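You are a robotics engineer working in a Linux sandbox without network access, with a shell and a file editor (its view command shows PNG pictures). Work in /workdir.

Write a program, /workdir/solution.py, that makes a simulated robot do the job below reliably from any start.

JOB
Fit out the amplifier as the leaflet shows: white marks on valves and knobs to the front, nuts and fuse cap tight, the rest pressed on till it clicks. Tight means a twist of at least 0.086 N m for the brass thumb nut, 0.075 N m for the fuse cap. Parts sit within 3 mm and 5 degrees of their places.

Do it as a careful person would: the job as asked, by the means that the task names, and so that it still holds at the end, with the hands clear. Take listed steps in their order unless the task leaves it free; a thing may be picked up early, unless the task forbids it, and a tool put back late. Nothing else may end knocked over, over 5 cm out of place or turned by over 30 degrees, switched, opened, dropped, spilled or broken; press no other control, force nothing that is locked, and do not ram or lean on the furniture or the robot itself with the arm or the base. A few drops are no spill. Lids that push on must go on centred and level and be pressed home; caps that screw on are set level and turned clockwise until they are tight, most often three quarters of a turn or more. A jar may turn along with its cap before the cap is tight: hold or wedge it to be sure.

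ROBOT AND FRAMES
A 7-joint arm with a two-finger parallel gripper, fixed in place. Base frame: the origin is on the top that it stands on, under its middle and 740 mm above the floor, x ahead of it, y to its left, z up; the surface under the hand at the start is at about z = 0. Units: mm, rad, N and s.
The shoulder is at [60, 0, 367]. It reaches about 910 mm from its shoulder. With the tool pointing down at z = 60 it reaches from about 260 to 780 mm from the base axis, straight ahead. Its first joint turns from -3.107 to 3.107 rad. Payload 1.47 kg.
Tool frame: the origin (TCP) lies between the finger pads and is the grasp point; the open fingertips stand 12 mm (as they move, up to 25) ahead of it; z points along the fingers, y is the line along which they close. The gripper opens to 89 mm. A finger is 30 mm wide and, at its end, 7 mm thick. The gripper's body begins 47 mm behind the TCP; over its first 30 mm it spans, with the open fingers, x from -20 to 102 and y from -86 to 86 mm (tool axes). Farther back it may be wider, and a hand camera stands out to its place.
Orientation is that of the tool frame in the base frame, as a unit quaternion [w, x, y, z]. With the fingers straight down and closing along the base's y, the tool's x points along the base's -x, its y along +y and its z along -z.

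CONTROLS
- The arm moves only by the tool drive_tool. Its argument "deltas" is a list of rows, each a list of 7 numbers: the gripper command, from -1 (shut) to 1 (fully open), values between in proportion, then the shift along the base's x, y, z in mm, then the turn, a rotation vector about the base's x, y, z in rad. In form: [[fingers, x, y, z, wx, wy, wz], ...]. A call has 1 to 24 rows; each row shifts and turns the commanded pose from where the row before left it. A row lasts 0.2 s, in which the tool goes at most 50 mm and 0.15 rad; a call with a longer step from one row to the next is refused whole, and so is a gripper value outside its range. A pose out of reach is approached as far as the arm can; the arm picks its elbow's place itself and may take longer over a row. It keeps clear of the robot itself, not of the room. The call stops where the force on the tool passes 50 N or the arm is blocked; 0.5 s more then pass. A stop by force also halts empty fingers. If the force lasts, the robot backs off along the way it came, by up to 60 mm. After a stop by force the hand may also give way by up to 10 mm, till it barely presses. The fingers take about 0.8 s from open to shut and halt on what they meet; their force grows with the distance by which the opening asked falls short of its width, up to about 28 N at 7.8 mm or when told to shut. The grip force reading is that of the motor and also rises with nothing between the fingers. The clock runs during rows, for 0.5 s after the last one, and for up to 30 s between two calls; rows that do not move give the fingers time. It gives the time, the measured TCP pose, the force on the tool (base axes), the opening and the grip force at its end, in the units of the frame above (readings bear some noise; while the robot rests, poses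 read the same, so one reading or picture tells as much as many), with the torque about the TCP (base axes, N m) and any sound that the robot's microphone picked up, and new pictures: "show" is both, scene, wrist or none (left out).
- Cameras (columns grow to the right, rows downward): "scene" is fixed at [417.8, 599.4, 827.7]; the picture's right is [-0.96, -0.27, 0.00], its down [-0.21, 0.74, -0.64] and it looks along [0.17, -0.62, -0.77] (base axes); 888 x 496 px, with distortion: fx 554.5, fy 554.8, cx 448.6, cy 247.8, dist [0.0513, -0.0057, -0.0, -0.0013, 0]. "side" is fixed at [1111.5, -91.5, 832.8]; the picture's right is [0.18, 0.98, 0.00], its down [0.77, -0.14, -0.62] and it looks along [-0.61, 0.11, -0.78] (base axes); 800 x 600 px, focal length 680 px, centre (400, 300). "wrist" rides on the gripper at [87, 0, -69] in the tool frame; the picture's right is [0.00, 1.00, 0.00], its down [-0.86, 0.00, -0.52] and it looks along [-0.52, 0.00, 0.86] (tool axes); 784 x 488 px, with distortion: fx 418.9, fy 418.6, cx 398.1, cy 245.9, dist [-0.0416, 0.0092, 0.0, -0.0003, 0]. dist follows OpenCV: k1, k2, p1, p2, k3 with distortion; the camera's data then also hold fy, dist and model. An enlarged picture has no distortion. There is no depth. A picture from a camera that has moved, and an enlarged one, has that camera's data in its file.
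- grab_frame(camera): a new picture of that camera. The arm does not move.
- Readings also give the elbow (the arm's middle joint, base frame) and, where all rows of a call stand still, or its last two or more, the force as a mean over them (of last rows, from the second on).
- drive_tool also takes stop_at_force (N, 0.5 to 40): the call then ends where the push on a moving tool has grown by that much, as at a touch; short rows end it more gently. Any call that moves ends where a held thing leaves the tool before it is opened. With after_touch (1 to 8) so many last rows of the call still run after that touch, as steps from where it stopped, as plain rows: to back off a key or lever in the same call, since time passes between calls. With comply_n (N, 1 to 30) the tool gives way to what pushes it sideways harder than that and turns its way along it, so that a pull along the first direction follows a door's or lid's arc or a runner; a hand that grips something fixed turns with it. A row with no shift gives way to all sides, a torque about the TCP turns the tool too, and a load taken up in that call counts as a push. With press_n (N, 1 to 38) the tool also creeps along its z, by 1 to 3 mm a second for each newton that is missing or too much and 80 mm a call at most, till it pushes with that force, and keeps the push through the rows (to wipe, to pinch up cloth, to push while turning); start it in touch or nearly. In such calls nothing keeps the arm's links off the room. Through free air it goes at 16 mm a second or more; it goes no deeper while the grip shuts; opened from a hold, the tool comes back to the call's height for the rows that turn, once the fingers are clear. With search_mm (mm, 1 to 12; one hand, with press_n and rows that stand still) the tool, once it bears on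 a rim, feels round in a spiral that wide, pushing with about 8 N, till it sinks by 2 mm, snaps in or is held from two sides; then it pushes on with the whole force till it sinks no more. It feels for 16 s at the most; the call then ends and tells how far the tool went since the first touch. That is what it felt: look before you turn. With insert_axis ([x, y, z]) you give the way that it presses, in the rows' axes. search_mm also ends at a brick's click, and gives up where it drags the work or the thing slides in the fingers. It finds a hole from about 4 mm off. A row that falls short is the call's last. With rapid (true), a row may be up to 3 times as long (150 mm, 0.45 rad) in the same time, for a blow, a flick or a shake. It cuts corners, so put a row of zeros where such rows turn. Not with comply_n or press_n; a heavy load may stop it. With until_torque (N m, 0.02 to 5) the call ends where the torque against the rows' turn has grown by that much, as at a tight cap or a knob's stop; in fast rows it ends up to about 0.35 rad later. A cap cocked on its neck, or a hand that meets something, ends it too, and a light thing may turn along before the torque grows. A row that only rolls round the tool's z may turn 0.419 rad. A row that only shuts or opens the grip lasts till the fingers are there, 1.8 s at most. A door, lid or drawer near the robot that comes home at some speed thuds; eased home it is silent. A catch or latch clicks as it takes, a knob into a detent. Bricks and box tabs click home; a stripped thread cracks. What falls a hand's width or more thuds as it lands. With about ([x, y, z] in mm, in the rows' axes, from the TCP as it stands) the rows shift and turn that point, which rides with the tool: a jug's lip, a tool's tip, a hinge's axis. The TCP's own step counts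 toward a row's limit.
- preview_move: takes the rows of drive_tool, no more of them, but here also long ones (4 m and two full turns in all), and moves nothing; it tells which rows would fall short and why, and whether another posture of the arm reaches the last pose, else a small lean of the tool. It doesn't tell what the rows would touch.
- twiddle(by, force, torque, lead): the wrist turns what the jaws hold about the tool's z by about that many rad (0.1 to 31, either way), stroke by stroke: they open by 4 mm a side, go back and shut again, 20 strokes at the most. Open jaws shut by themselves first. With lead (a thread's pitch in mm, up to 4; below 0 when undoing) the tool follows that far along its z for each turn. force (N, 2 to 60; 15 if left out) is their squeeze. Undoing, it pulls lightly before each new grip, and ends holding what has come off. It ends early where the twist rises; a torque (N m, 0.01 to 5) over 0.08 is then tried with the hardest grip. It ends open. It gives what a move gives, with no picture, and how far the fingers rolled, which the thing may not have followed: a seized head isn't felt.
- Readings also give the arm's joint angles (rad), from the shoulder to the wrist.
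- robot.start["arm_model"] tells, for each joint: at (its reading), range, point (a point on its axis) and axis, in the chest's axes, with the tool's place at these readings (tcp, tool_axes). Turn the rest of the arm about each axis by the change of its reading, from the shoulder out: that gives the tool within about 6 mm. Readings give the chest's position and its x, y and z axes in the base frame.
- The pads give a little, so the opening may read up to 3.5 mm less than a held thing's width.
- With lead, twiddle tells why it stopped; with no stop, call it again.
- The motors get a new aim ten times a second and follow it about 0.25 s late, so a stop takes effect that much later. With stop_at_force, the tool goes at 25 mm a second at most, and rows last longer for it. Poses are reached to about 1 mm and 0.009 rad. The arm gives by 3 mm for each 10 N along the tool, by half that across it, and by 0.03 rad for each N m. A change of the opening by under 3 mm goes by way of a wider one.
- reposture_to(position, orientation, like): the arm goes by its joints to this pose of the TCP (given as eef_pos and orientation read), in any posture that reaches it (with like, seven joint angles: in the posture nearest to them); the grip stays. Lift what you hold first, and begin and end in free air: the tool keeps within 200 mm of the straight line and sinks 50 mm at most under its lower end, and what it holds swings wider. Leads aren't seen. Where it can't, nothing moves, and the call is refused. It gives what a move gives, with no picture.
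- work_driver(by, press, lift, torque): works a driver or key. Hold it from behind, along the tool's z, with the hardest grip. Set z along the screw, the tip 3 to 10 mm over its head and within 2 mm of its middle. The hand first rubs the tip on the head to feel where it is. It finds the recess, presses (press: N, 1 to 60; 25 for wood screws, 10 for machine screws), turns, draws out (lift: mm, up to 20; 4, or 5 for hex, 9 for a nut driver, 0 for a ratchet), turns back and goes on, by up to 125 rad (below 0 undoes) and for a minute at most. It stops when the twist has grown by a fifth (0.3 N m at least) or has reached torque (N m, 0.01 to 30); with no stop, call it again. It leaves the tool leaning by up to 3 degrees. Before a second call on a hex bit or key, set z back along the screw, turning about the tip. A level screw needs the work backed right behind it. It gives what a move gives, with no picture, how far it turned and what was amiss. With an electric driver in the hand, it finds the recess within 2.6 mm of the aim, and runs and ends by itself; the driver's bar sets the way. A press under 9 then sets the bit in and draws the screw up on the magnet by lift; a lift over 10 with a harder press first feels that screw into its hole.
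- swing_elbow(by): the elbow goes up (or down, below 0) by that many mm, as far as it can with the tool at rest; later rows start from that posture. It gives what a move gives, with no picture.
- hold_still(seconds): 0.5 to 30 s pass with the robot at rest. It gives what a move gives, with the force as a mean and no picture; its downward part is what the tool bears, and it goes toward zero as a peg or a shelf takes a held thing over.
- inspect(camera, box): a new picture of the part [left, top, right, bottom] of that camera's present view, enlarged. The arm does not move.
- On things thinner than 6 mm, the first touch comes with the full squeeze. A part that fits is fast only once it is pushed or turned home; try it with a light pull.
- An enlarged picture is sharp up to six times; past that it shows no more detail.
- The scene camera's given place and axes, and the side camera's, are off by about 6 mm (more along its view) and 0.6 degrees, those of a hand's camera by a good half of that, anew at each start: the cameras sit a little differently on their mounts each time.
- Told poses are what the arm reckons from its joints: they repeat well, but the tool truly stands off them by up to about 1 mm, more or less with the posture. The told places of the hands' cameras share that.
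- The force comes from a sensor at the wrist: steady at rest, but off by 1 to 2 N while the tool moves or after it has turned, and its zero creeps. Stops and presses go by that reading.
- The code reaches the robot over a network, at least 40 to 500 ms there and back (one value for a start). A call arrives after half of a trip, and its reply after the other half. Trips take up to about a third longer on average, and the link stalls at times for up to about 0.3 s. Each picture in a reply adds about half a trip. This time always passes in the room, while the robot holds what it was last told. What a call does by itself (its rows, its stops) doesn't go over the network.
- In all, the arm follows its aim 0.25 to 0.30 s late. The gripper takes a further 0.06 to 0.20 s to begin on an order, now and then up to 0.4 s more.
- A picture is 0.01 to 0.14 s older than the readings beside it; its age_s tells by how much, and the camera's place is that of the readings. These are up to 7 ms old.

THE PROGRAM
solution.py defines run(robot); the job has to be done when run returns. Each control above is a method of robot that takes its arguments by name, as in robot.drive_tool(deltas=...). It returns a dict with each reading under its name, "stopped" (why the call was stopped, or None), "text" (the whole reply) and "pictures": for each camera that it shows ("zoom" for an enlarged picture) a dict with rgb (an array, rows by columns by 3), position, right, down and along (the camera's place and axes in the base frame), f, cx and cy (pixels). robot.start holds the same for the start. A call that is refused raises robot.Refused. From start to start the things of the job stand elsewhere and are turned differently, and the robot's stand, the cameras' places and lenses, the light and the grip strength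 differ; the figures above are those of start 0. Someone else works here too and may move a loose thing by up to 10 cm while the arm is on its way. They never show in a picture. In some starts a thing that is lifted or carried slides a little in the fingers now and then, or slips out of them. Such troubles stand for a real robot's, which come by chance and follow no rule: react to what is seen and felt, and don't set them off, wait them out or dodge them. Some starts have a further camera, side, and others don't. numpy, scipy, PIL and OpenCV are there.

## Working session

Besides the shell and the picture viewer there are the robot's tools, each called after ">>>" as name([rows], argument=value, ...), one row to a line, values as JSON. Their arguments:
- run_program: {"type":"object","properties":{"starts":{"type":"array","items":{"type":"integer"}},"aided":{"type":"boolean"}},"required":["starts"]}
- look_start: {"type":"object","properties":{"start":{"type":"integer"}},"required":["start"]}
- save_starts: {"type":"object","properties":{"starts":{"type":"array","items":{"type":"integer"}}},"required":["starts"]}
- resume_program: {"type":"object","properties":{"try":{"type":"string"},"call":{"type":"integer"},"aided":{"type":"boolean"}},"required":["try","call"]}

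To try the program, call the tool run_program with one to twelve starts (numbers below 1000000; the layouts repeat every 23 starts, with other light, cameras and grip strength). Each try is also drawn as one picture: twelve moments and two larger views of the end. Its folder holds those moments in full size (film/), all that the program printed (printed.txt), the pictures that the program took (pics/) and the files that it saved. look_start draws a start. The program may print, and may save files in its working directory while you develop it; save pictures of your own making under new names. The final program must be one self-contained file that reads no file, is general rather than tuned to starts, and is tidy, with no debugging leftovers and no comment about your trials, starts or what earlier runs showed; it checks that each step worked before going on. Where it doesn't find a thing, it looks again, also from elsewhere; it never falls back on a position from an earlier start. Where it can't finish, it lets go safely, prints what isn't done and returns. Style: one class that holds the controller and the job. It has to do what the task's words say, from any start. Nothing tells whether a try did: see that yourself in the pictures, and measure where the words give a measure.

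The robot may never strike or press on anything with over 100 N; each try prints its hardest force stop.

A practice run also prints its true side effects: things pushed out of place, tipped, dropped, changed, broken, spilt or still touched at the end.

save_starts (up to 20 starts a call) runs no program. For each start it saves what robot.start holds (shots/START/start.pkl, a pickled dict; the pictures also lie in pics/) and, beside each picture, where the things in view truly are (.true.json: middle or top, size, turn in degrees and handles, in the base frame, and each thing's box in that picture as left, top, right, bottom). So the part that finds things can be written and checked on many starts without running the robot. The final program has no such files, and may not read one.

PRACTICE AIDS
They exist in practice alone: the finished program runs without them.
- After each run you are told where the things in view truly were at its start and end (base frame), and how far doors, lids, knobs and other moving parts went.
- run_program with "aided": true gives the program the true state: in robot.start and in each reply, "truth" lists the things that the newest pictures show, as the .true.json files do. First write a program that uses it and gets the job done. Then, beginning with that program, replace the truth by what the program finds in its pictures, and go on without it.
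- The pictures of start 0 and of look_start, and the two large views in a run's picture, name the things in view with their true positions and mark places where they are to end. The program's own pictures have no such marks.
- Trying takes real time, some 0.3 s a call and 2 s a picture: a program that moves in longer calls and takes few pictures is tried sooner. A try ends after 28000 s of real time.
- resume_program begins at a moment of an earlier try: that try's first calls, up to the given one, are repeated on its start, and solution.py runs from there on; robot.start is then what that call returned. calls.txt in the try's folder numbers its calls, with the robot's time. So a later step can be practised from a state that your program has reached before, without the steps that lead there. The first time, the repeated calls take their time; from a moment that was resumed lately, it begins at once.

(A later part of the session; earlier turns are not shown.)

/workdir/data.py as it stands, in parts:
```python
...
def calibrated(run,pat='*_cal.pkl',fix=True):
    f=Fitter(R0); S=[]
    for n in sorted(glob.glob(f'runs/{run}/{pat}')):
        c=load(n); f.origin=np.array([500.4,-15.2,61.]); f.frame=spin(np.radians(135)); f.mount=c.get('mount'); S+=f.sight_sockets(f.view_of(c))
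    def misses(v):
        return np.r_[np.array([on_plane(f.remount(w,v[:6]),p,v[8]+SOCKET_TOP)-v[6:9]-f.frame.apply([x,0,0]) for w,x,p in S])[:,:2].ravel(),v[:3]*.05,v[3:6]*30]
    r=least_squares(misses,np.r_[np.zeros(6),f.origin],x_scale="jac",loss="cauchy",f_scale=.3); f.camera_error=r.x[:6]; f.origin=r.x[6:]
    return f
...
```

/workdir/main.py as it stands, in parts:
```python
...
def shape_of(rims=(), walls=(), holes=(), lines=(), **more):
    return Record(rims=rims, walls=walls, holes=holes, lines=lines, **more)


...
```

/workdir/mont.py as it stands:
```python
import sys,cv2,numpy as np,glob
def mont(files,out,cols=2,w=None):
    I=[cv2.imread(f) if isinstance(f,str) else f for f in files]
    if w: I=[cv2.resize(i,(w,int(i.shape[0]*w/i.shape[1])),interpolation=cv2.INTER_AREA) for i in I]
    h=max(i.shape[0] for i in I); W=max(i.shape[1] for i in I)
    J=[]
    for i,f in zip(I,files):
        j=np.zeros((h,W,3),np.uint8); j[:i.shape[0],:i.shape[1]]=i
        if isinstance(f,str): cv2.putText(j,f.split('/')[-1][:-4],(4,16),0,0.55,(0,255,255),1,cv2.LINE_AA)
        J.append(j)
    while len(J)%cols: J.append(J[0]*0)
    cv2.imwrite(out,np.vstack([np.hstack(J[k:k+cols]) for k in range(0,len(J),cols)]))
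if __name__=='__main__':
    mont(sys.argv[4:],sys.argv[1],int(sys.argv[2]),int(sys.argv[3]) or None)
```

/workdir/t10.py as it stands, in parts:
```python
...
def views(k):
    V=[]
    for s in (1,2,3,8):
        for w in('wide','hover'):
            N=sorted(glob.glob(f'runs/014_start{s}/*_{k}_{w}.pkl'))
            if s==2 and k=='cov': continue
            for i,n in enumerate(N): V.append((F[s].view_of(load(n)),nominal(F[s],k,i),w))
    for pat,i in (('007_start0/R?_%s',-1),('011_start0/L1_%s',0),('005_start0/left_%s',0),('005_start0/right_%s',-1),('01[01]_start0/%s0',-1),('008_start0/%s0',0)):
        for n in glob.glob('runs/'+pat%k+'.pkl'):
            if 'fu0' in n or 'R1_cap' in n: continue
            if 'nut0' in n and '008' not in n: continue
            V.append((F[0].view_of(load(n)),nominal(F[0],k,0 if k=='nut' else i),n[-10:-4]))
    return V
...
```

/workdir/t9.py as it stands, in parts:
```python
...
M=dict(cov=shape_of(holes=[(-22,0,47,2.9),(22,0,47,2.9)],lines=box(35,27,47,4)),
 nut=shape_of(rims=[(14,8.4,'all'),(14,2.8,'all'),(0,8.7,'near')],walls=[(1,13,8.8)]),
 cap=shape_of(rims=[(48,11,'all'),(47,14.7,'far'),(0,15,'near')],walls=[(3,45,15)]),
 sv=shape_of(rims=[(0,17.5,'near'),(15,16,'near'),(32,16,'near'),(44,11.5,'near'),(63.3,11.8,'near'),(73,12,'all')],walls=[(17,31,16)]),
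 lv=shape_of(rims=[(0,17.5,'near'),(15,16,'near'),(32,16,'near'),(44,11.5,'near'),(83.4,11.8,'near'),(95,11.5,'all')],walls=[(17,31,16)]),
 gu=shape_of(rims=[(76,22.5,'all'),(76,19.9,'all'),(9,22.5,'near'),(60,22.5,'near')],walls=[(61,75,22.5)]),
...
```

View /workdir/view/a.png

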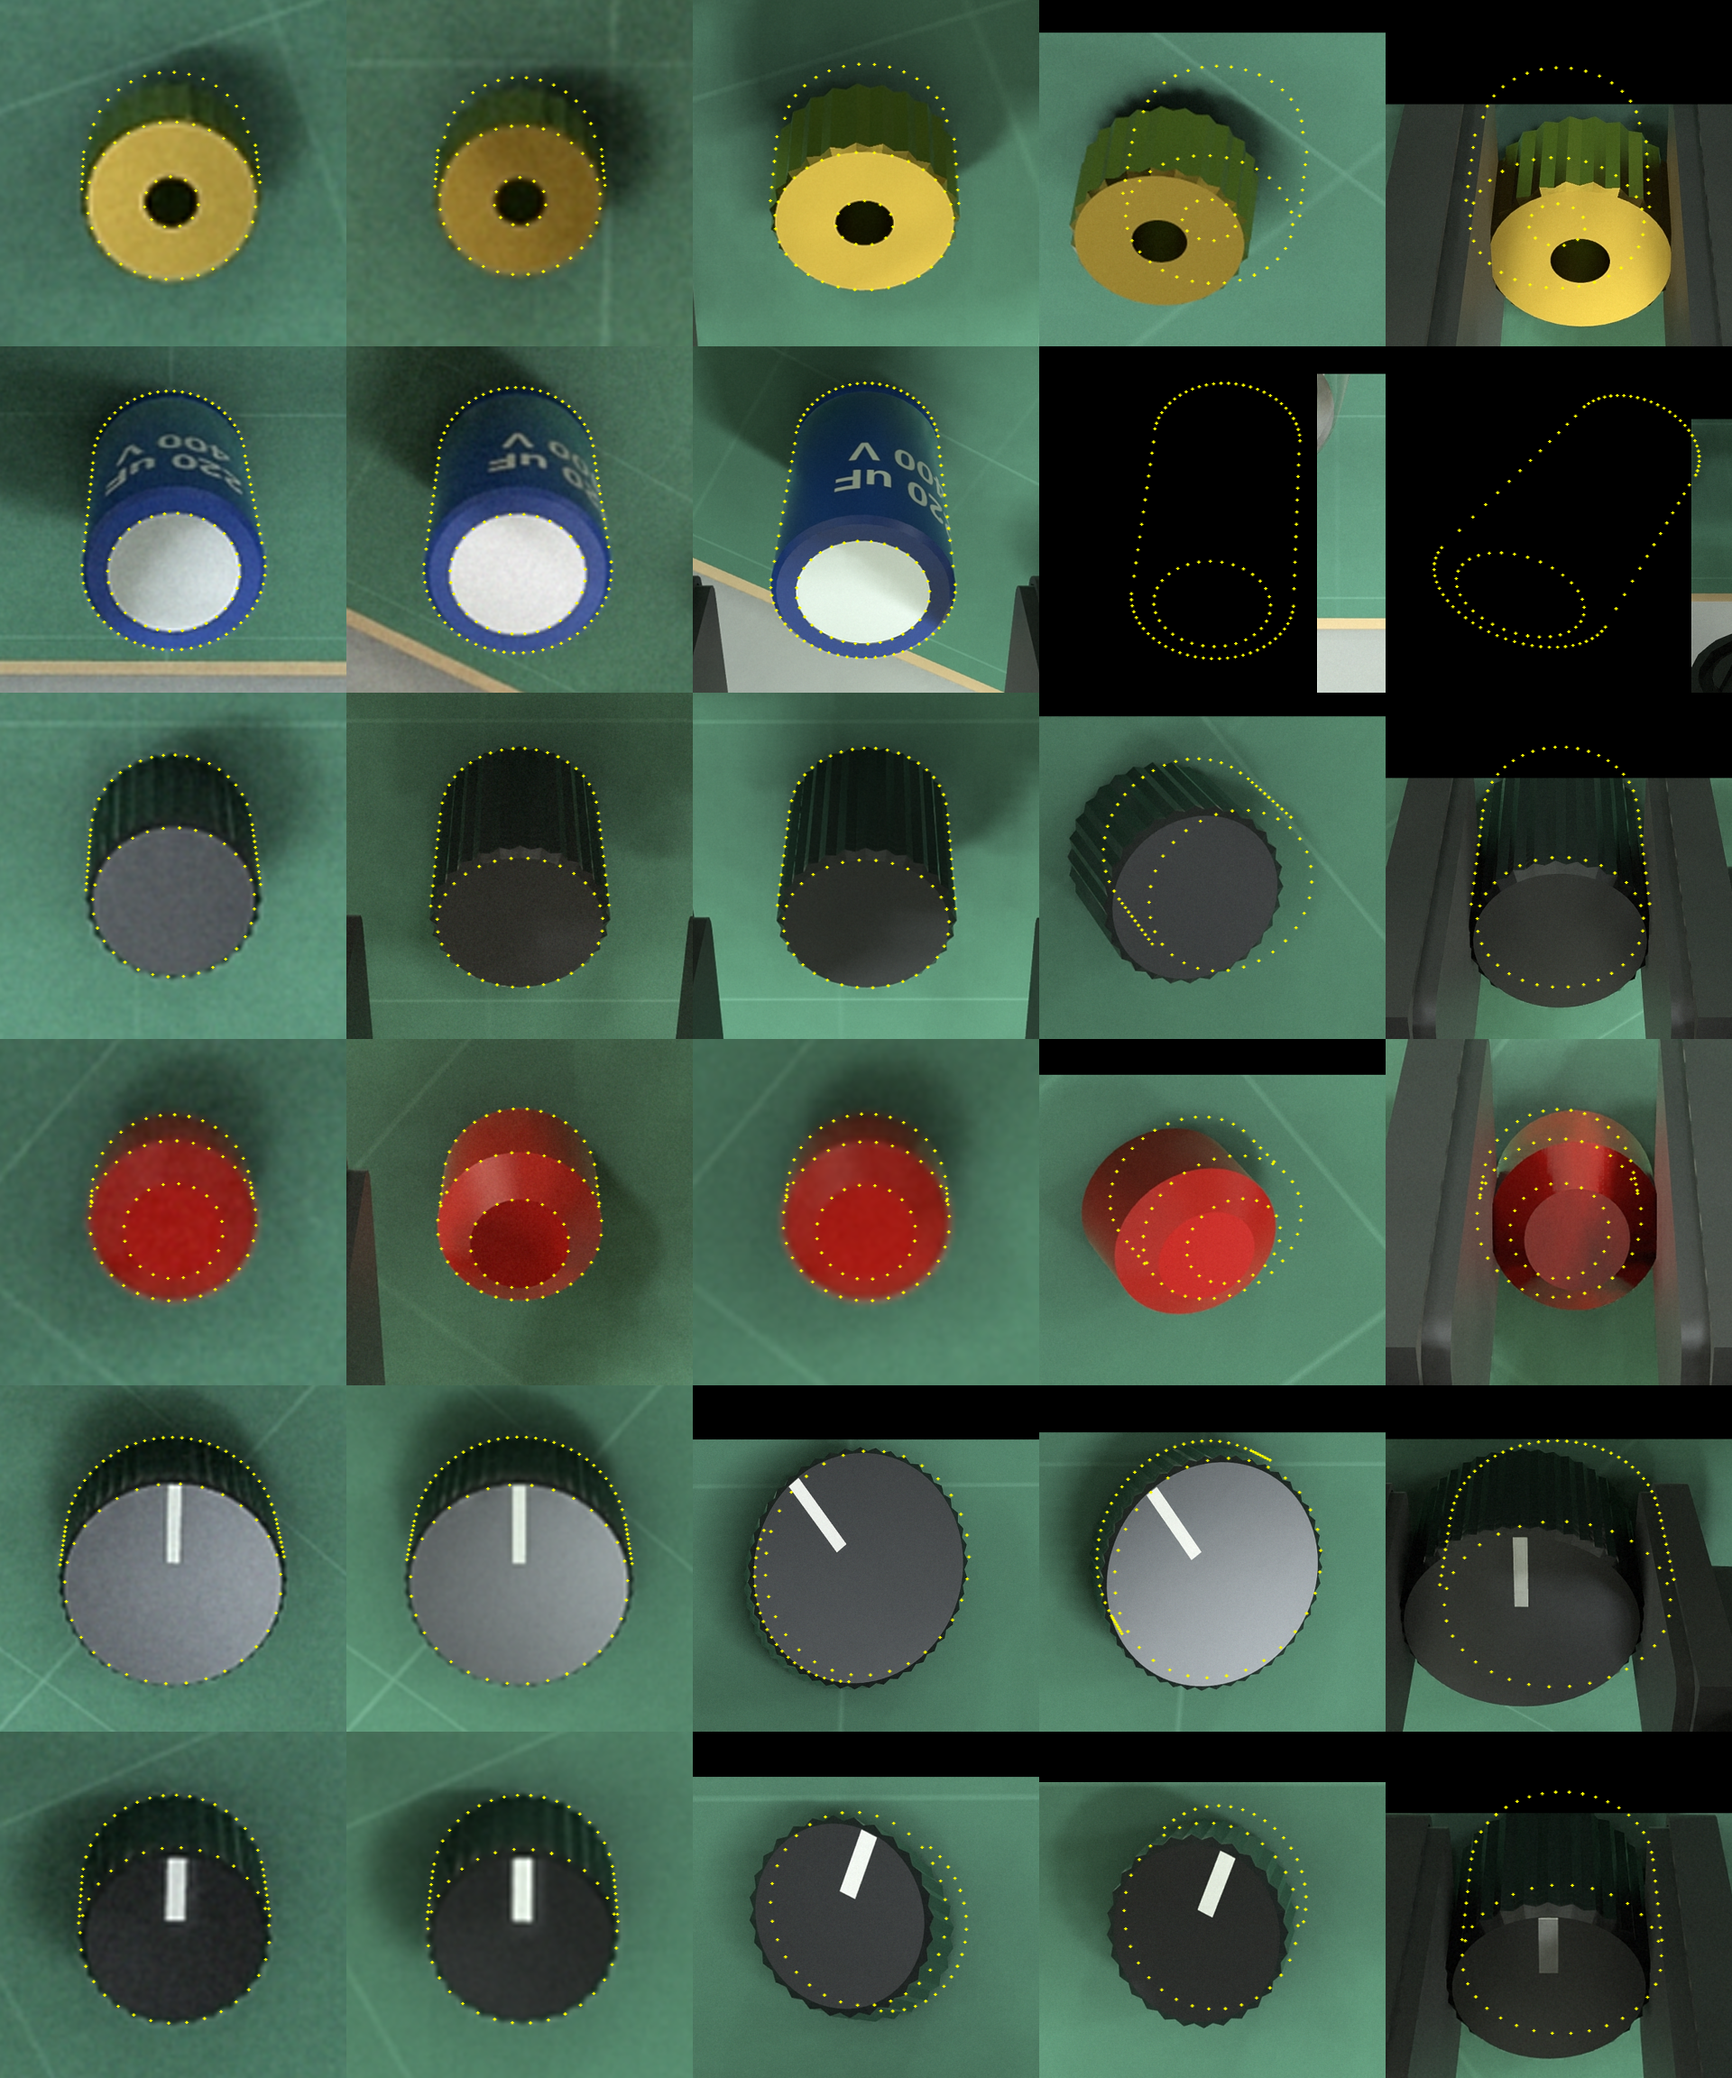

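```bash
cd /workdir; sed -i 's/loss="cauchy",f_scale=.3); f.camera_error/loss="soft_l1",f_scale=.2); print("res",np.sort(abs(r.fun))[-4:]); f.camera_error/' data.py; python3 - <<'E'
s=open('t10.py').read()
s=s.replace("F={s:","""M['nut']=shape_of(rims=[(14,8.38,'all'),(14,2.7,'all'),(3,8.8,'near')],walls=[(4,13,8.9)])
M['cap']=shape_of(rims=[(48,10.7,'all'),(47,14.9,'far'),(1.3,15,'near')],walls=[(3,45,14.9)])
M['fc']=shape_of(rims=[(24,10,'far'),(23,10.8,'near'),(0.4,10.8,'near')],walls=[(1,23,10.9)])
M['le']=shape_of(rims=[(15,5,'all'),(11.5,8.45,'all'),(0,8.45,'near')],walls=[(1,11,8.45)])
M['lk']=shape_of(rims=[(20,17,'far'),(19,17.7,'near'),(0.6,17.8,'near')],walls=[(1,19,17.9)])
M['sk']=shape_of(rims=[(18,10,'far'),(17,10.8,'near'),(0.5,10.8,'near')],walls=[(1,17,10.85)])
F={s:""")
s=s.replace("0 if k=='nut' else i)","0 if k in('nut','cap') else i)")
open('t10.py','w').write(s)
E
python3 t10.py sv lv gu fu; cp view/a.png view/b.png; python3 t10.py nut cap fc le lk sk | grep -v res
```

```text
res [0.29 0.34 0.36 0.38]
res [0.33 0.35 0.39 0.41]
res [0.23 0.24 0.25 0.3 ]
res [0.21 0.23 0.23 0.3 ]
res [ 1.38  2.32  3.23 11.16]
{1: array([500.44, -15.32,  60.79]), 2: array([500.55, -15.4 ,  61.67]), 3: array([500.3 , -14.86,  61.43]), 8: array([500.67, -15.03,  61.14]), 0: array([500.27, -15.13,  60.58])}
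sv
   rims [0.06, 17.93, 'near'] inl 0.91 w 0.95
   rims [15.68, 15.92, 'near'] inl 0.86 w 0.91
   rims [33.93, 15.95, 'near'] inl 0.92 w 0.95
   rims [34.91, 13.98, 'near'] inl 0.93 w 0.94
   rims [44.0, 11.84, 'near'] inl 0.96 w 0.99
   rims [63.14, 11.84, 'near'] inl 0.83 w 0.95
   rims [75.75, 12.57, 'near'] inl 0.79 w 0.86
   rims [75.68, 12.57, 'far'] inl 0.71 w 0.89
   walls [17.0, 31.0, 15.91] inl 0.78 w 0.86
   shift [ 0.13  0.04 -0.19] [0.16 0.32 0.27]
lv
   rims [0.06, 17.91, 'near'] inl 0.82 w 0.90
   rims [15.54, 15.88, 'near'] inl 0.89 w 0.94
   rims [33.93, 15.98, 'near'] inl 0.75 w 0.84
   rims [34.89, 13.96, 'near'] inl 0.87 w 0.88
   rims [44.0, 11.86, 'near'] inl 0.95 w 0.99
   rims [83.01, 11.85, 'near'] inl 0.85 w 0.95
   rims [97.58, 12.06, 'near'] inl 0.78 w 0.87
   rims [97.77, 12.06, 'far'] inl 0.68 w 0.82
   walls [17.0, 31.0, 15.89] inl 0.75 w 0.87
   shift [ 0.18  0.2  -0.22] [0.39 0.29 0.29]
gu
   rims [76.0, 22.41, 'all'] inl 0.98 w 0.99
   rims [75.98, 19.83, 'all'] inl 0.98 w 0.99
   rims [9.36, 22.41, 'near'] inl 0.83 w 0.97
   rims [9.32, 19.78, 'near'] inl 0.67 w 0.81
   rims [62.01, 22.39, 'near'] inl 0.83 w 0.90
   rims [62.06, 19.83, 'far'] inl 0.71 w 0.75
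   walls [62.0, 75.0, 22.38] inl 0.70 w 0.84
   shift [ 0.19  0.11 -0.35] [0.48 0.35 0.21]
fu
   rims [32.0, 2.51, 'all'] inl 0.89 w 0.97
   rims [12.02, 8.95, 'all'] inl 0.91 w 0.93
   rims [11.98, 4.41, 'near'] inl 0.99 w 0.99
   rims [0.05, 8.92, 'near'] inl 0.89 w 0.91
   rims [25.52, 3.07, 'near'] inl 0.92 w 0.95
   walls [13.0, 25.0, 2.9] inl 0.81 w 0.92
   walls [1.0, 11.0, 8.89] inl 0.68 w 0.87
   shift [ 0.25  0.31 -0.29] [0.18 0.25 0.2 ]
{1: array([500.44, -15.32,  60.79]), 2: array([500.55, -15.4 ,  61.67]), 3: array([500.3 , -14.86,  61.43]), 8: array([500.67, -15.03,  61.14]), 0: array([500.27, -15.13,  60.58])}
nut
   rims [14.0, 8.38, 'all'] inl 0.97 w 0.99
   rims [13.98, 2.72, 'all'] inl 1.00 w 1.00
   rims [4.4, 8.87, 'near'] inl 0.66 w 0.87
   walls [4.0, 13.0, 8.98] inl 0.61 w 0.70
   shift [ 0.38  0.23 -0.28] [0.23 0.12 0.22]
cap
   rims [48.0, 10.7, 'all'] inl 0.95 w 0.95
   rims [47.02, 14.91, 'far'] inl 0.88 w 0.92
   rims [1.37, 14.98, 'near'] inl 0.63 w 0.73
   walls [3.0, 45.0, 14.89] inl 0.75 w 0.89
   shift [ 0.21  0.06 -0.21] [0.17 0.29 0.25]
fc
   rims [24.0, 10.63, 'far'] inl 0.83 w 0.98
   rims [24.19, 10.93, 'near'] inl 0.56 w 0.72
   rims [1.45, 10.86, 'near'] inl 0.78 w 0.92
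   walls [1.0, 23.0, 10.89] inl 0.98 w 0.99
   shift [ 0.43  0.59 -0.53] [0.26 0.31 0.34]
le
   rims [15.0, 4.97, 'all'] inl 0.81 w 0.89
   rims [11.47, 8.46, 'all'] inl 0.99 w 0.99
   rims [0.03, 8.44, 'near'] inl 0.82 w 0.87
   walls [1.0, 11.0, 8.44] inl 0.83 w 0.99
   shift [ 0.26  0.2  -0.13] [0.25 0.46 0.14]
lk
   rims [20.0, 16.87, 'far'] inl 0.84 w 0.92
   rims [19.34, 17.95, 'near'] inl 0.55 w 0.77
   rims [0.6, 17.8, 'near'] inl 0.77 w 0.93
   walls [1.0, 19.0, 17.9] inl 0.87 w 0.92
   shift [-0.12  0.22 -0.16] [0.45 0.33 0.2 ]
sk
   rims [18.0, 10.43, 'far'] inl 0.83 w 0.98
   rims [17.86, 10.87, 'near'] inl 0.64 w 0.84
   rims [1.13, 10.89, 'near'] inl 0.79 w 0.94
   walls [1.0, 17.0, 10.89] inl 0.83 w 0.95
   shift [ 0.35  0.07 -0.32] [0.31 0.46 0.24]
```

View /workdir/view/a.png

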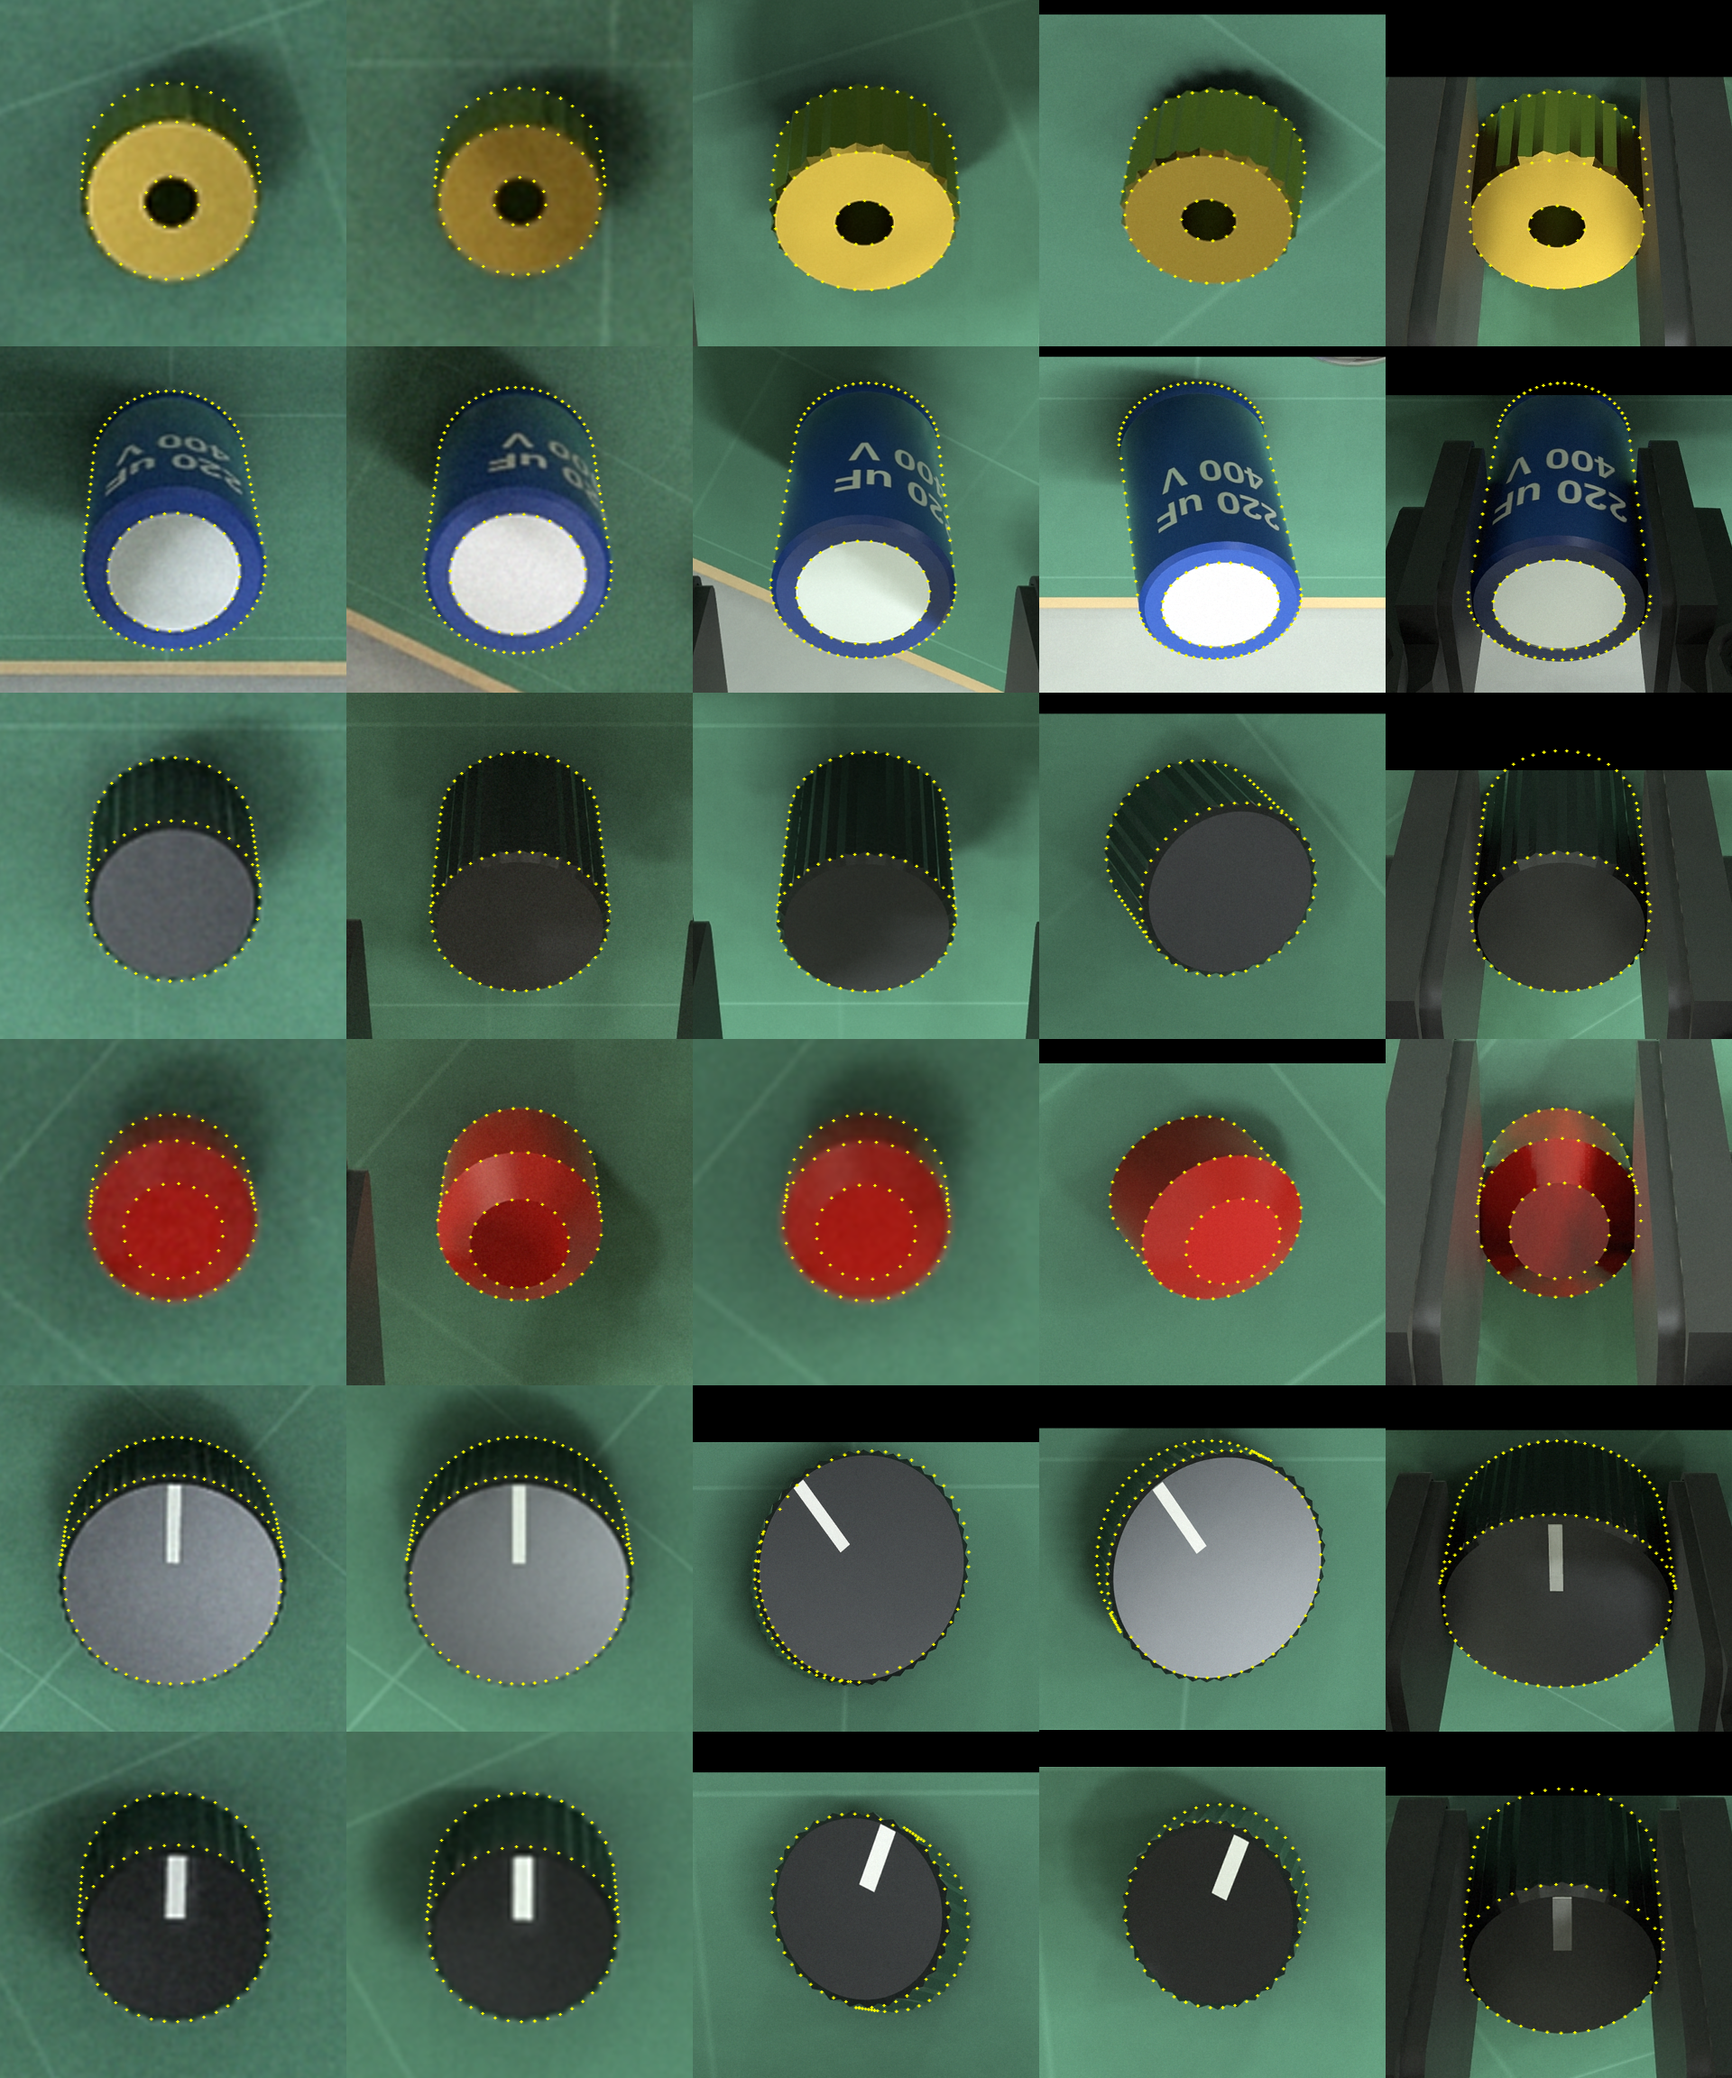

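```bash
cd /workdir; grep -hE "seat z|push|hover|heard" runs/008_start0/printed.txt runs/010_start0/printed.txt runs/011_start0/printed.txt runs/012_start0/printed.txt | cut -c1-260; grep -h "turn t\|step t" runs/012_start0/printed.txt | cut -c1-170 | head -40;  python3 mont.py view/a.png 4 480 runs/012_start0/{fu0,fu1,fu2,fcdone}.png runs/011_start0/{le1,le2,fc1,fu1}.png
```

```text
hover t 227.4 A [ 90.79  69.3  122.6 ] F [-0.35  0.07 -0.4 ] M [-0.01 -0.06  0.  ] op 29.7 28.0 []
seat z 108.6317477313466
 push8 t 230.2 A [ 90.58  68.8  113.3 ] F [-0.35 -0.07 -0.7 ] M [ 0.04 -0.04  0.  ] op 29.7 28.6 ["stopped in row 9: the force on the tool changed by as much as was asked; the commanded pose now lies on the row's line, as far along as the tool got"]
 push16 t 232.7 A [ 90.58  68.94 108.3 ] F [-0.21  0.07  0.  ] M [-0.01 -0.    0.03] op 29.7 27.7 ['heard: snap', "stopped in row 9: the force on the tool changed by as much as was asked; the commanded pose now lies on the row's line, as far along as the tool 
 push24 t 234.6 A [ 90.51  68.87 108.2 ] F [ 5.3   4.31 21.2 ] M [ 0.11 -0.14 -0.03] op 29.7 28.3 []
hover t 253.1 A [ 32.53   8.2  143.2 ] F [ 0.28  0.14 -0.4 ] M [-0.01  0.04  0.  ] op 28.5 28.3 []
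seat z 125.6317477313466
 push8 t 257.3 A [ 31.68   7.78 124.4 ] F [-1.06 -1.06 -2.6 ] M [-0.02  0.04  0.01] op 28.5 27.6 ['heard: snap', "stopped in row 17: the force on the tool changed by as much as was asked; the commanded pose now lies on the row's line, as far along as the tool 
 push16 t 259.3 A [ 31.68   7.78 124.4 ] F [-0.21  0.35  0.7 ] M [-0.04  0.01  0.01] op 28.5 27.5 ["stopped in row 5: the force on the tool changed by as much as was asked; the commanded pose now lies on the row's line, as far along as the tool got"]
 push24 t 261.0 A [ 31.68   7.64 124.4 ] F [ 3.75  6.29 17.2 ] M [ 0.14 -0.07  0.04] op 28.5 28.2 []
hover t 279.8 A [ 92.42   6.86 152.6 ] F [ 0.21  0.21 -0.5 ] M [-0.04  0.04  0.01] op 32.4 28.3 []
seat z 134.37507144165116
 push8 t 284.2 A [ 90.65   6.51 132.8 ] F [-0.57 -0.99  0.7 ] M [0.02 0.05 0.  ] op 32.4 27.8 ['heard: snap', "stopped in row 17: the force on the tool changed by as much as was asked; the commanded pose now lies on the row's line, as far along as the tool got
 push16 t 285.9 A [ 90.65   6.51 132.8 ] F [ 1.77  1.34 14.1 ] M [ 0.12 -0.12 -0.01] op 32.4 27.6 []
 push24 t 286.8 A [ 90.65   6.51 132.8 ] F [ 1.7   1.13 13.9 ] M [ 0.15 -0.13 -0.03] op 32.4 27.8 ['mean force: [-2.29, 0.4, 14.06]']
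hover t 308.9 A [ 91.36   7.5  153.5 ] F [ 0.   -0.42  0.  ] M [ 0.06 -0.01  0.  ] op 44.7 27.7 []
seat z 143.27744555021368
 push8 t 311.9 A [ 90.72   7.57 142.8 ] F [-0.64  0.07  0.6 ] M [ 0.   -0.2  -0.01] op 44.7 27.4 ['heard: snap', "stopped in row 10: the force on the tool changed by as much as was asked; the commanded pose now lies on the row's line, as far along as the tool 
 push16 t 313.9 A [ 90.72   7.57 142.6 ] F [-0.42 -0.14  0.6 ] M [-0.02  0.05 -0.05] op 44.7 27.3 ["stopped in row 6: the force on the tool changed by as much as was asked; the commanded pose now lies on the row's line, as far along as the tool got"]
 push24 t 315.6 A [ 90.65   7.5  142.5 ] F [ 3.82  4.38 17.2 ] M [ 0.13 -0.14 -0.02] op 44.7 27.3 []
hover t 336.1 A [  2.19 -47.16 108.8 ] F [-0.21  0.07 -0.6 ] M [-0.01 -0.02  0.01] op 36.0 27.8 []
seat z 95.21863986500216
 push8 t 340.0 A [  0.49 -47.02  93.8 ] F [-3.11 -1.27  0.4 ] M [-0.04 -0.02  0.01] op 36.0 27.8 ['heard: snap', "stopped in row 14: the force on the tool changed by as much as was asked; the commanded pose now lies on the row's line, as far along as the tool 
 push16 t 341.7 A [  0.57 -46.95  93.8 ] F [ 0.14  1.7  12.4 ] M [ 0.09 -0.09 -0.01] op 36.0 27.8 []
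 push24 t 342.6 A [  0.64 -47.02  93.8 ] F [ 0.35  2.05 12.7 ] M [ 0.06 -0.06  0.01] op 36.0 28.3 ['mean force: [-1.34, -1.19, 12.43]']
hover t 364.1 A [ 72.05 -46.46 110.6 ] F [-0.07 -0.21 -0.2 ] M [ 0.03 -0.01  0.  ] op 21.9 27.8 []
seat z 95.92362433464518
 push8 t 366.6 A [ 71.13 -46.24 104.7 ] F [-0.21  0.78  0.6 ] M [0.01 0.04 0.  ] op 21.9 27.4 ["stopped in row 8: the force on the tool changed by as much as was asked; the commanded pose now lies on the row's line, as far along as the tool got"]
 push16 t 369.8 A [ 70.78 -45.89  95.2 ] F [-1.91  1.34  0.6 ] M [0.06 0.1  0.01] op 21.9 27.5 ['heard: snap', "stopped in row 12: the force on the tool changed by as much as was asked; the commanded pose now lies on the row's line, as far along as the tool go
 push24 t 371.5 A [ 70.78 -45.89  95.1 ] F [ 1.2  8.7 17.7] M [ 0.18 -0.02  0.01] op 21.9 28.1 []
hover t 403.6 A [-95.46 -46.81 132.9 ] F [ 0.21 -0.07  0.3 ] M [0.01 0.03 0.  ] op 0.0 22.7 ['stops so far: 1, the hardest at 50 N']
seat z 101.6317477313466
 push3 t 410.1 A [-95.25 -46.6  104.9 ] F [0.28 0.   0.6 ] M [ 0.05 -0.01 -0.01] op 0.0 22.4 ['stops so far: 1, the hardest at 50 N', 'stopped in row 2: the force on the tool changed by as much a']
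 push6 t 411.5 A [-95.25 -46.6  104.9 ] F [0.35 0.21 0.7 ] M [ 0.01  0.   -0.01] op 0.0 22.8 ['stops so far: 1, the hardest at 50 N', 'stopped in row 4: the force on the tool changed by as much a']
 push10 t 413.2 A [-95.32 -46.67 104.9 ] F [0.28 0.28 1.1 ] M [ 0.02 -0.02  0.  ] op 0.0 22.9 ['stops so far: 1, the hardest at 50 N', 'stopped in row 5: the force on the tool changed by as much a']
hover t 440.2 A [-51.19 -49.92 101.5 ] F [-0.28 -0.28 -0.2 ] M [ 0.06 -0.05  0.01] op 16.8 28.3 ['stops so far: 1, the hardest at 50 N']
seat z 90.50471296559591
 push8 t 443.3 A [-51.97 -49.71  91.4 ] F [0.07 0.35 0.7 ] M [-0.01  0.06  0.01] op 16.8 27.7 ['heard: snap', 'stops so far: 1, the hardest at 50 N', 'stopped in row 11: the force on the tool changed by as much ']
rows t 444.7 A [-50.77 -50.2   91.8 ] F [0.   0.14 0.5 ] M [-0.01  0.01  0.  ] op 24.9 0.0 ['heard: pop', 'stops so far: 1, the hardest at 50 N']
hover t 468.2 A [-95.53 -47.45 127.  ] F [-0.07  0.21 -0.2 ] M [-0.05  0.01 -0.03] op 21.6 27.9 ['stops so far: 1, the hardest at 50 N']
seat z 104.92362433464518
 push4 t 471.6 A [-95.32 -46.81 110.6 ] F [-0.21  0.64 -0.1 ] M [-0.06 -0.03 -0.02] op 21.6 28.1 ['stops so far: 1, the hardest at 50 N', 'stopped in row 13: the force on the tool changed by as much ']
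hover t 395.2 A [-95.46 -46.67 131.7 ] F [0.14 0.28 0.3 ] M [-0.05  0.01  0.  ] op 6.0 27.4 []
seat z 101.6317477313466
 push3 t 400.8 A [-95.74 -47.09 109.2 ] F [ 0.21 -0.07  0.5 ] M [0.01 0.   0.  ] op 6.0 27.6 ['stopped in row 2: the force on the tool changed by as much a']
 push6 t 402.3 A [-95.74 -47.09 109.2 ] F [0.07 0.21 0.7 ] M [-0.   -0.01 -0.01] op 6.0 27.4 ['stopped in row 4: the force on the tool changed by as much a']
hover t 427.1 A [-95.74 -46.24 129.5 ] F [-0.21  0.21 -0.2 ] M [-0.02 -0.02  0.  ] op 21.3 27.4 []
seat z 104.92362433464518
 push4 t 430.7 A [-95.74 -46.53 111.7 ] F [-0.21 -0.35 -0.4 ] M [0.   0.06 0.  ] op 21.3 28.1 ['stopped in row 13: the force on the tool changed by as much ']
hover t 520.1 A [ 22.13  68.94 151.4 ] F [-0.07 -0.07 -0.4 ] M [0.03 0.   0.01] op 17.1 28.2 []
seat z 138.96
 push3 t 522.4 A [ 22.49  69.3  144.7 ] F [ 0.21 -0.07  0.4 ] M [0.03 0.01 0.01] op 17.1 28.1 ['stopped in row 7: the force on the tool changed by as much a']
step t 484.2 yaw 21.1 z 99.4 Fz -0.3 Mz 0.05 21.9  []
step t 485.1 yaw 18.8 z 99.4 Fz 0.0 Mz 0.01 21.9  []
step t 486.0 yaw 16.8 z 99.4 Fz 0.3 Mz 0.09 21.9  []
step t 486.9 yaw 14.1 z 99.4 Fz -0.2 Mz 0.09 21.9  []
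step t 487.8 yaw 11.9 z 99.3 Fz -0.3 Mz 0.1 21.9  []
step t 488.8 yaw 9.8 z 99.3 Fz -0.4 Mz 0.09 21.9  []
step t 489.7 yaw 7.6 z 99.3 Fz -0.2 Mz 0.1 21.9  []
step t 490.6 yaw 5.0 z 99.2 Fz 0.0 Mz 0.11 21.6  []
step t 491.5 yaw 2.7 z 99.2 Fz -0.3 Mz 0.1 21.6  []
step t 492.4 yaw 0.5 z 99.2 Fz -0.3 Mz 0.1 21.6  []
step t 493.3 yaw -1.7 z 99.2 Fz 0.0 Mz 0.11 21.6  []
step t 494.2 yaw -3.7 z 99.2 Fz -0.3 Mz 0.24 21.3  []
step t 495.2 yaw -5.8 z 99.2 Fz -0.1 Mz 0.32 21.3  []
step t 496.1 yaw -8.0 z 99.2 Fz 0.1 Mz 0.41 21.3  []
step t 573.9 yaw 99.4 z 134.3 Fz -0.2 Mz 0.0 17.7  []
step t 574.9 yaw 97.0 z 134.3 Fz -0.1 Mz 0.0 17.7  []
step t 575.8 yaw 94.8 z 134.3 Fz -0.1 Mz 0.01 17.7  []
step t 576.7 yaw 92.4 z 134.3 Fz 0.0 Mz 0.01 17.7  []
step t 577.6 yaw 90.2 z 134.3 Fz -0.3 Mz 0.01 17.7  []
step t 578.5 yaw 87.9 z 134.3 Fz 0.1 Mz 0.01 17.7  []
step t 579.4 yaw 85.4 z 134.3 Fz 0.0 Mz 0.0 17.7  []
step t 580.3 yaw 83.1 z 134.3 Fz 0.1 Mz 0.01 17.7  []
step t 581.3 yaw 80.9 z 134.3 Fz -0.1 Mz 0.01 17.7  []
step t 582.2 yaw 78.7 z 134.3 Fz -0.1 Mz 0.01 17.7  []
step t 583.1 yaw 76.4 z 134.3 Fz 0.0 Mz 0.01 17.7  []
step t 584.0 yaw 74.2 z 134.3 Fz -0.1 Mz 0.01 17.7  []
step t 585.0 yaw 71.8 z 134.3 Fz -0.1 Mz 0.02 17.7  []
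step t 585.9 yaw 69.4 z 134.3 Fz -0.2 Mz 0.0 17.7  []
```

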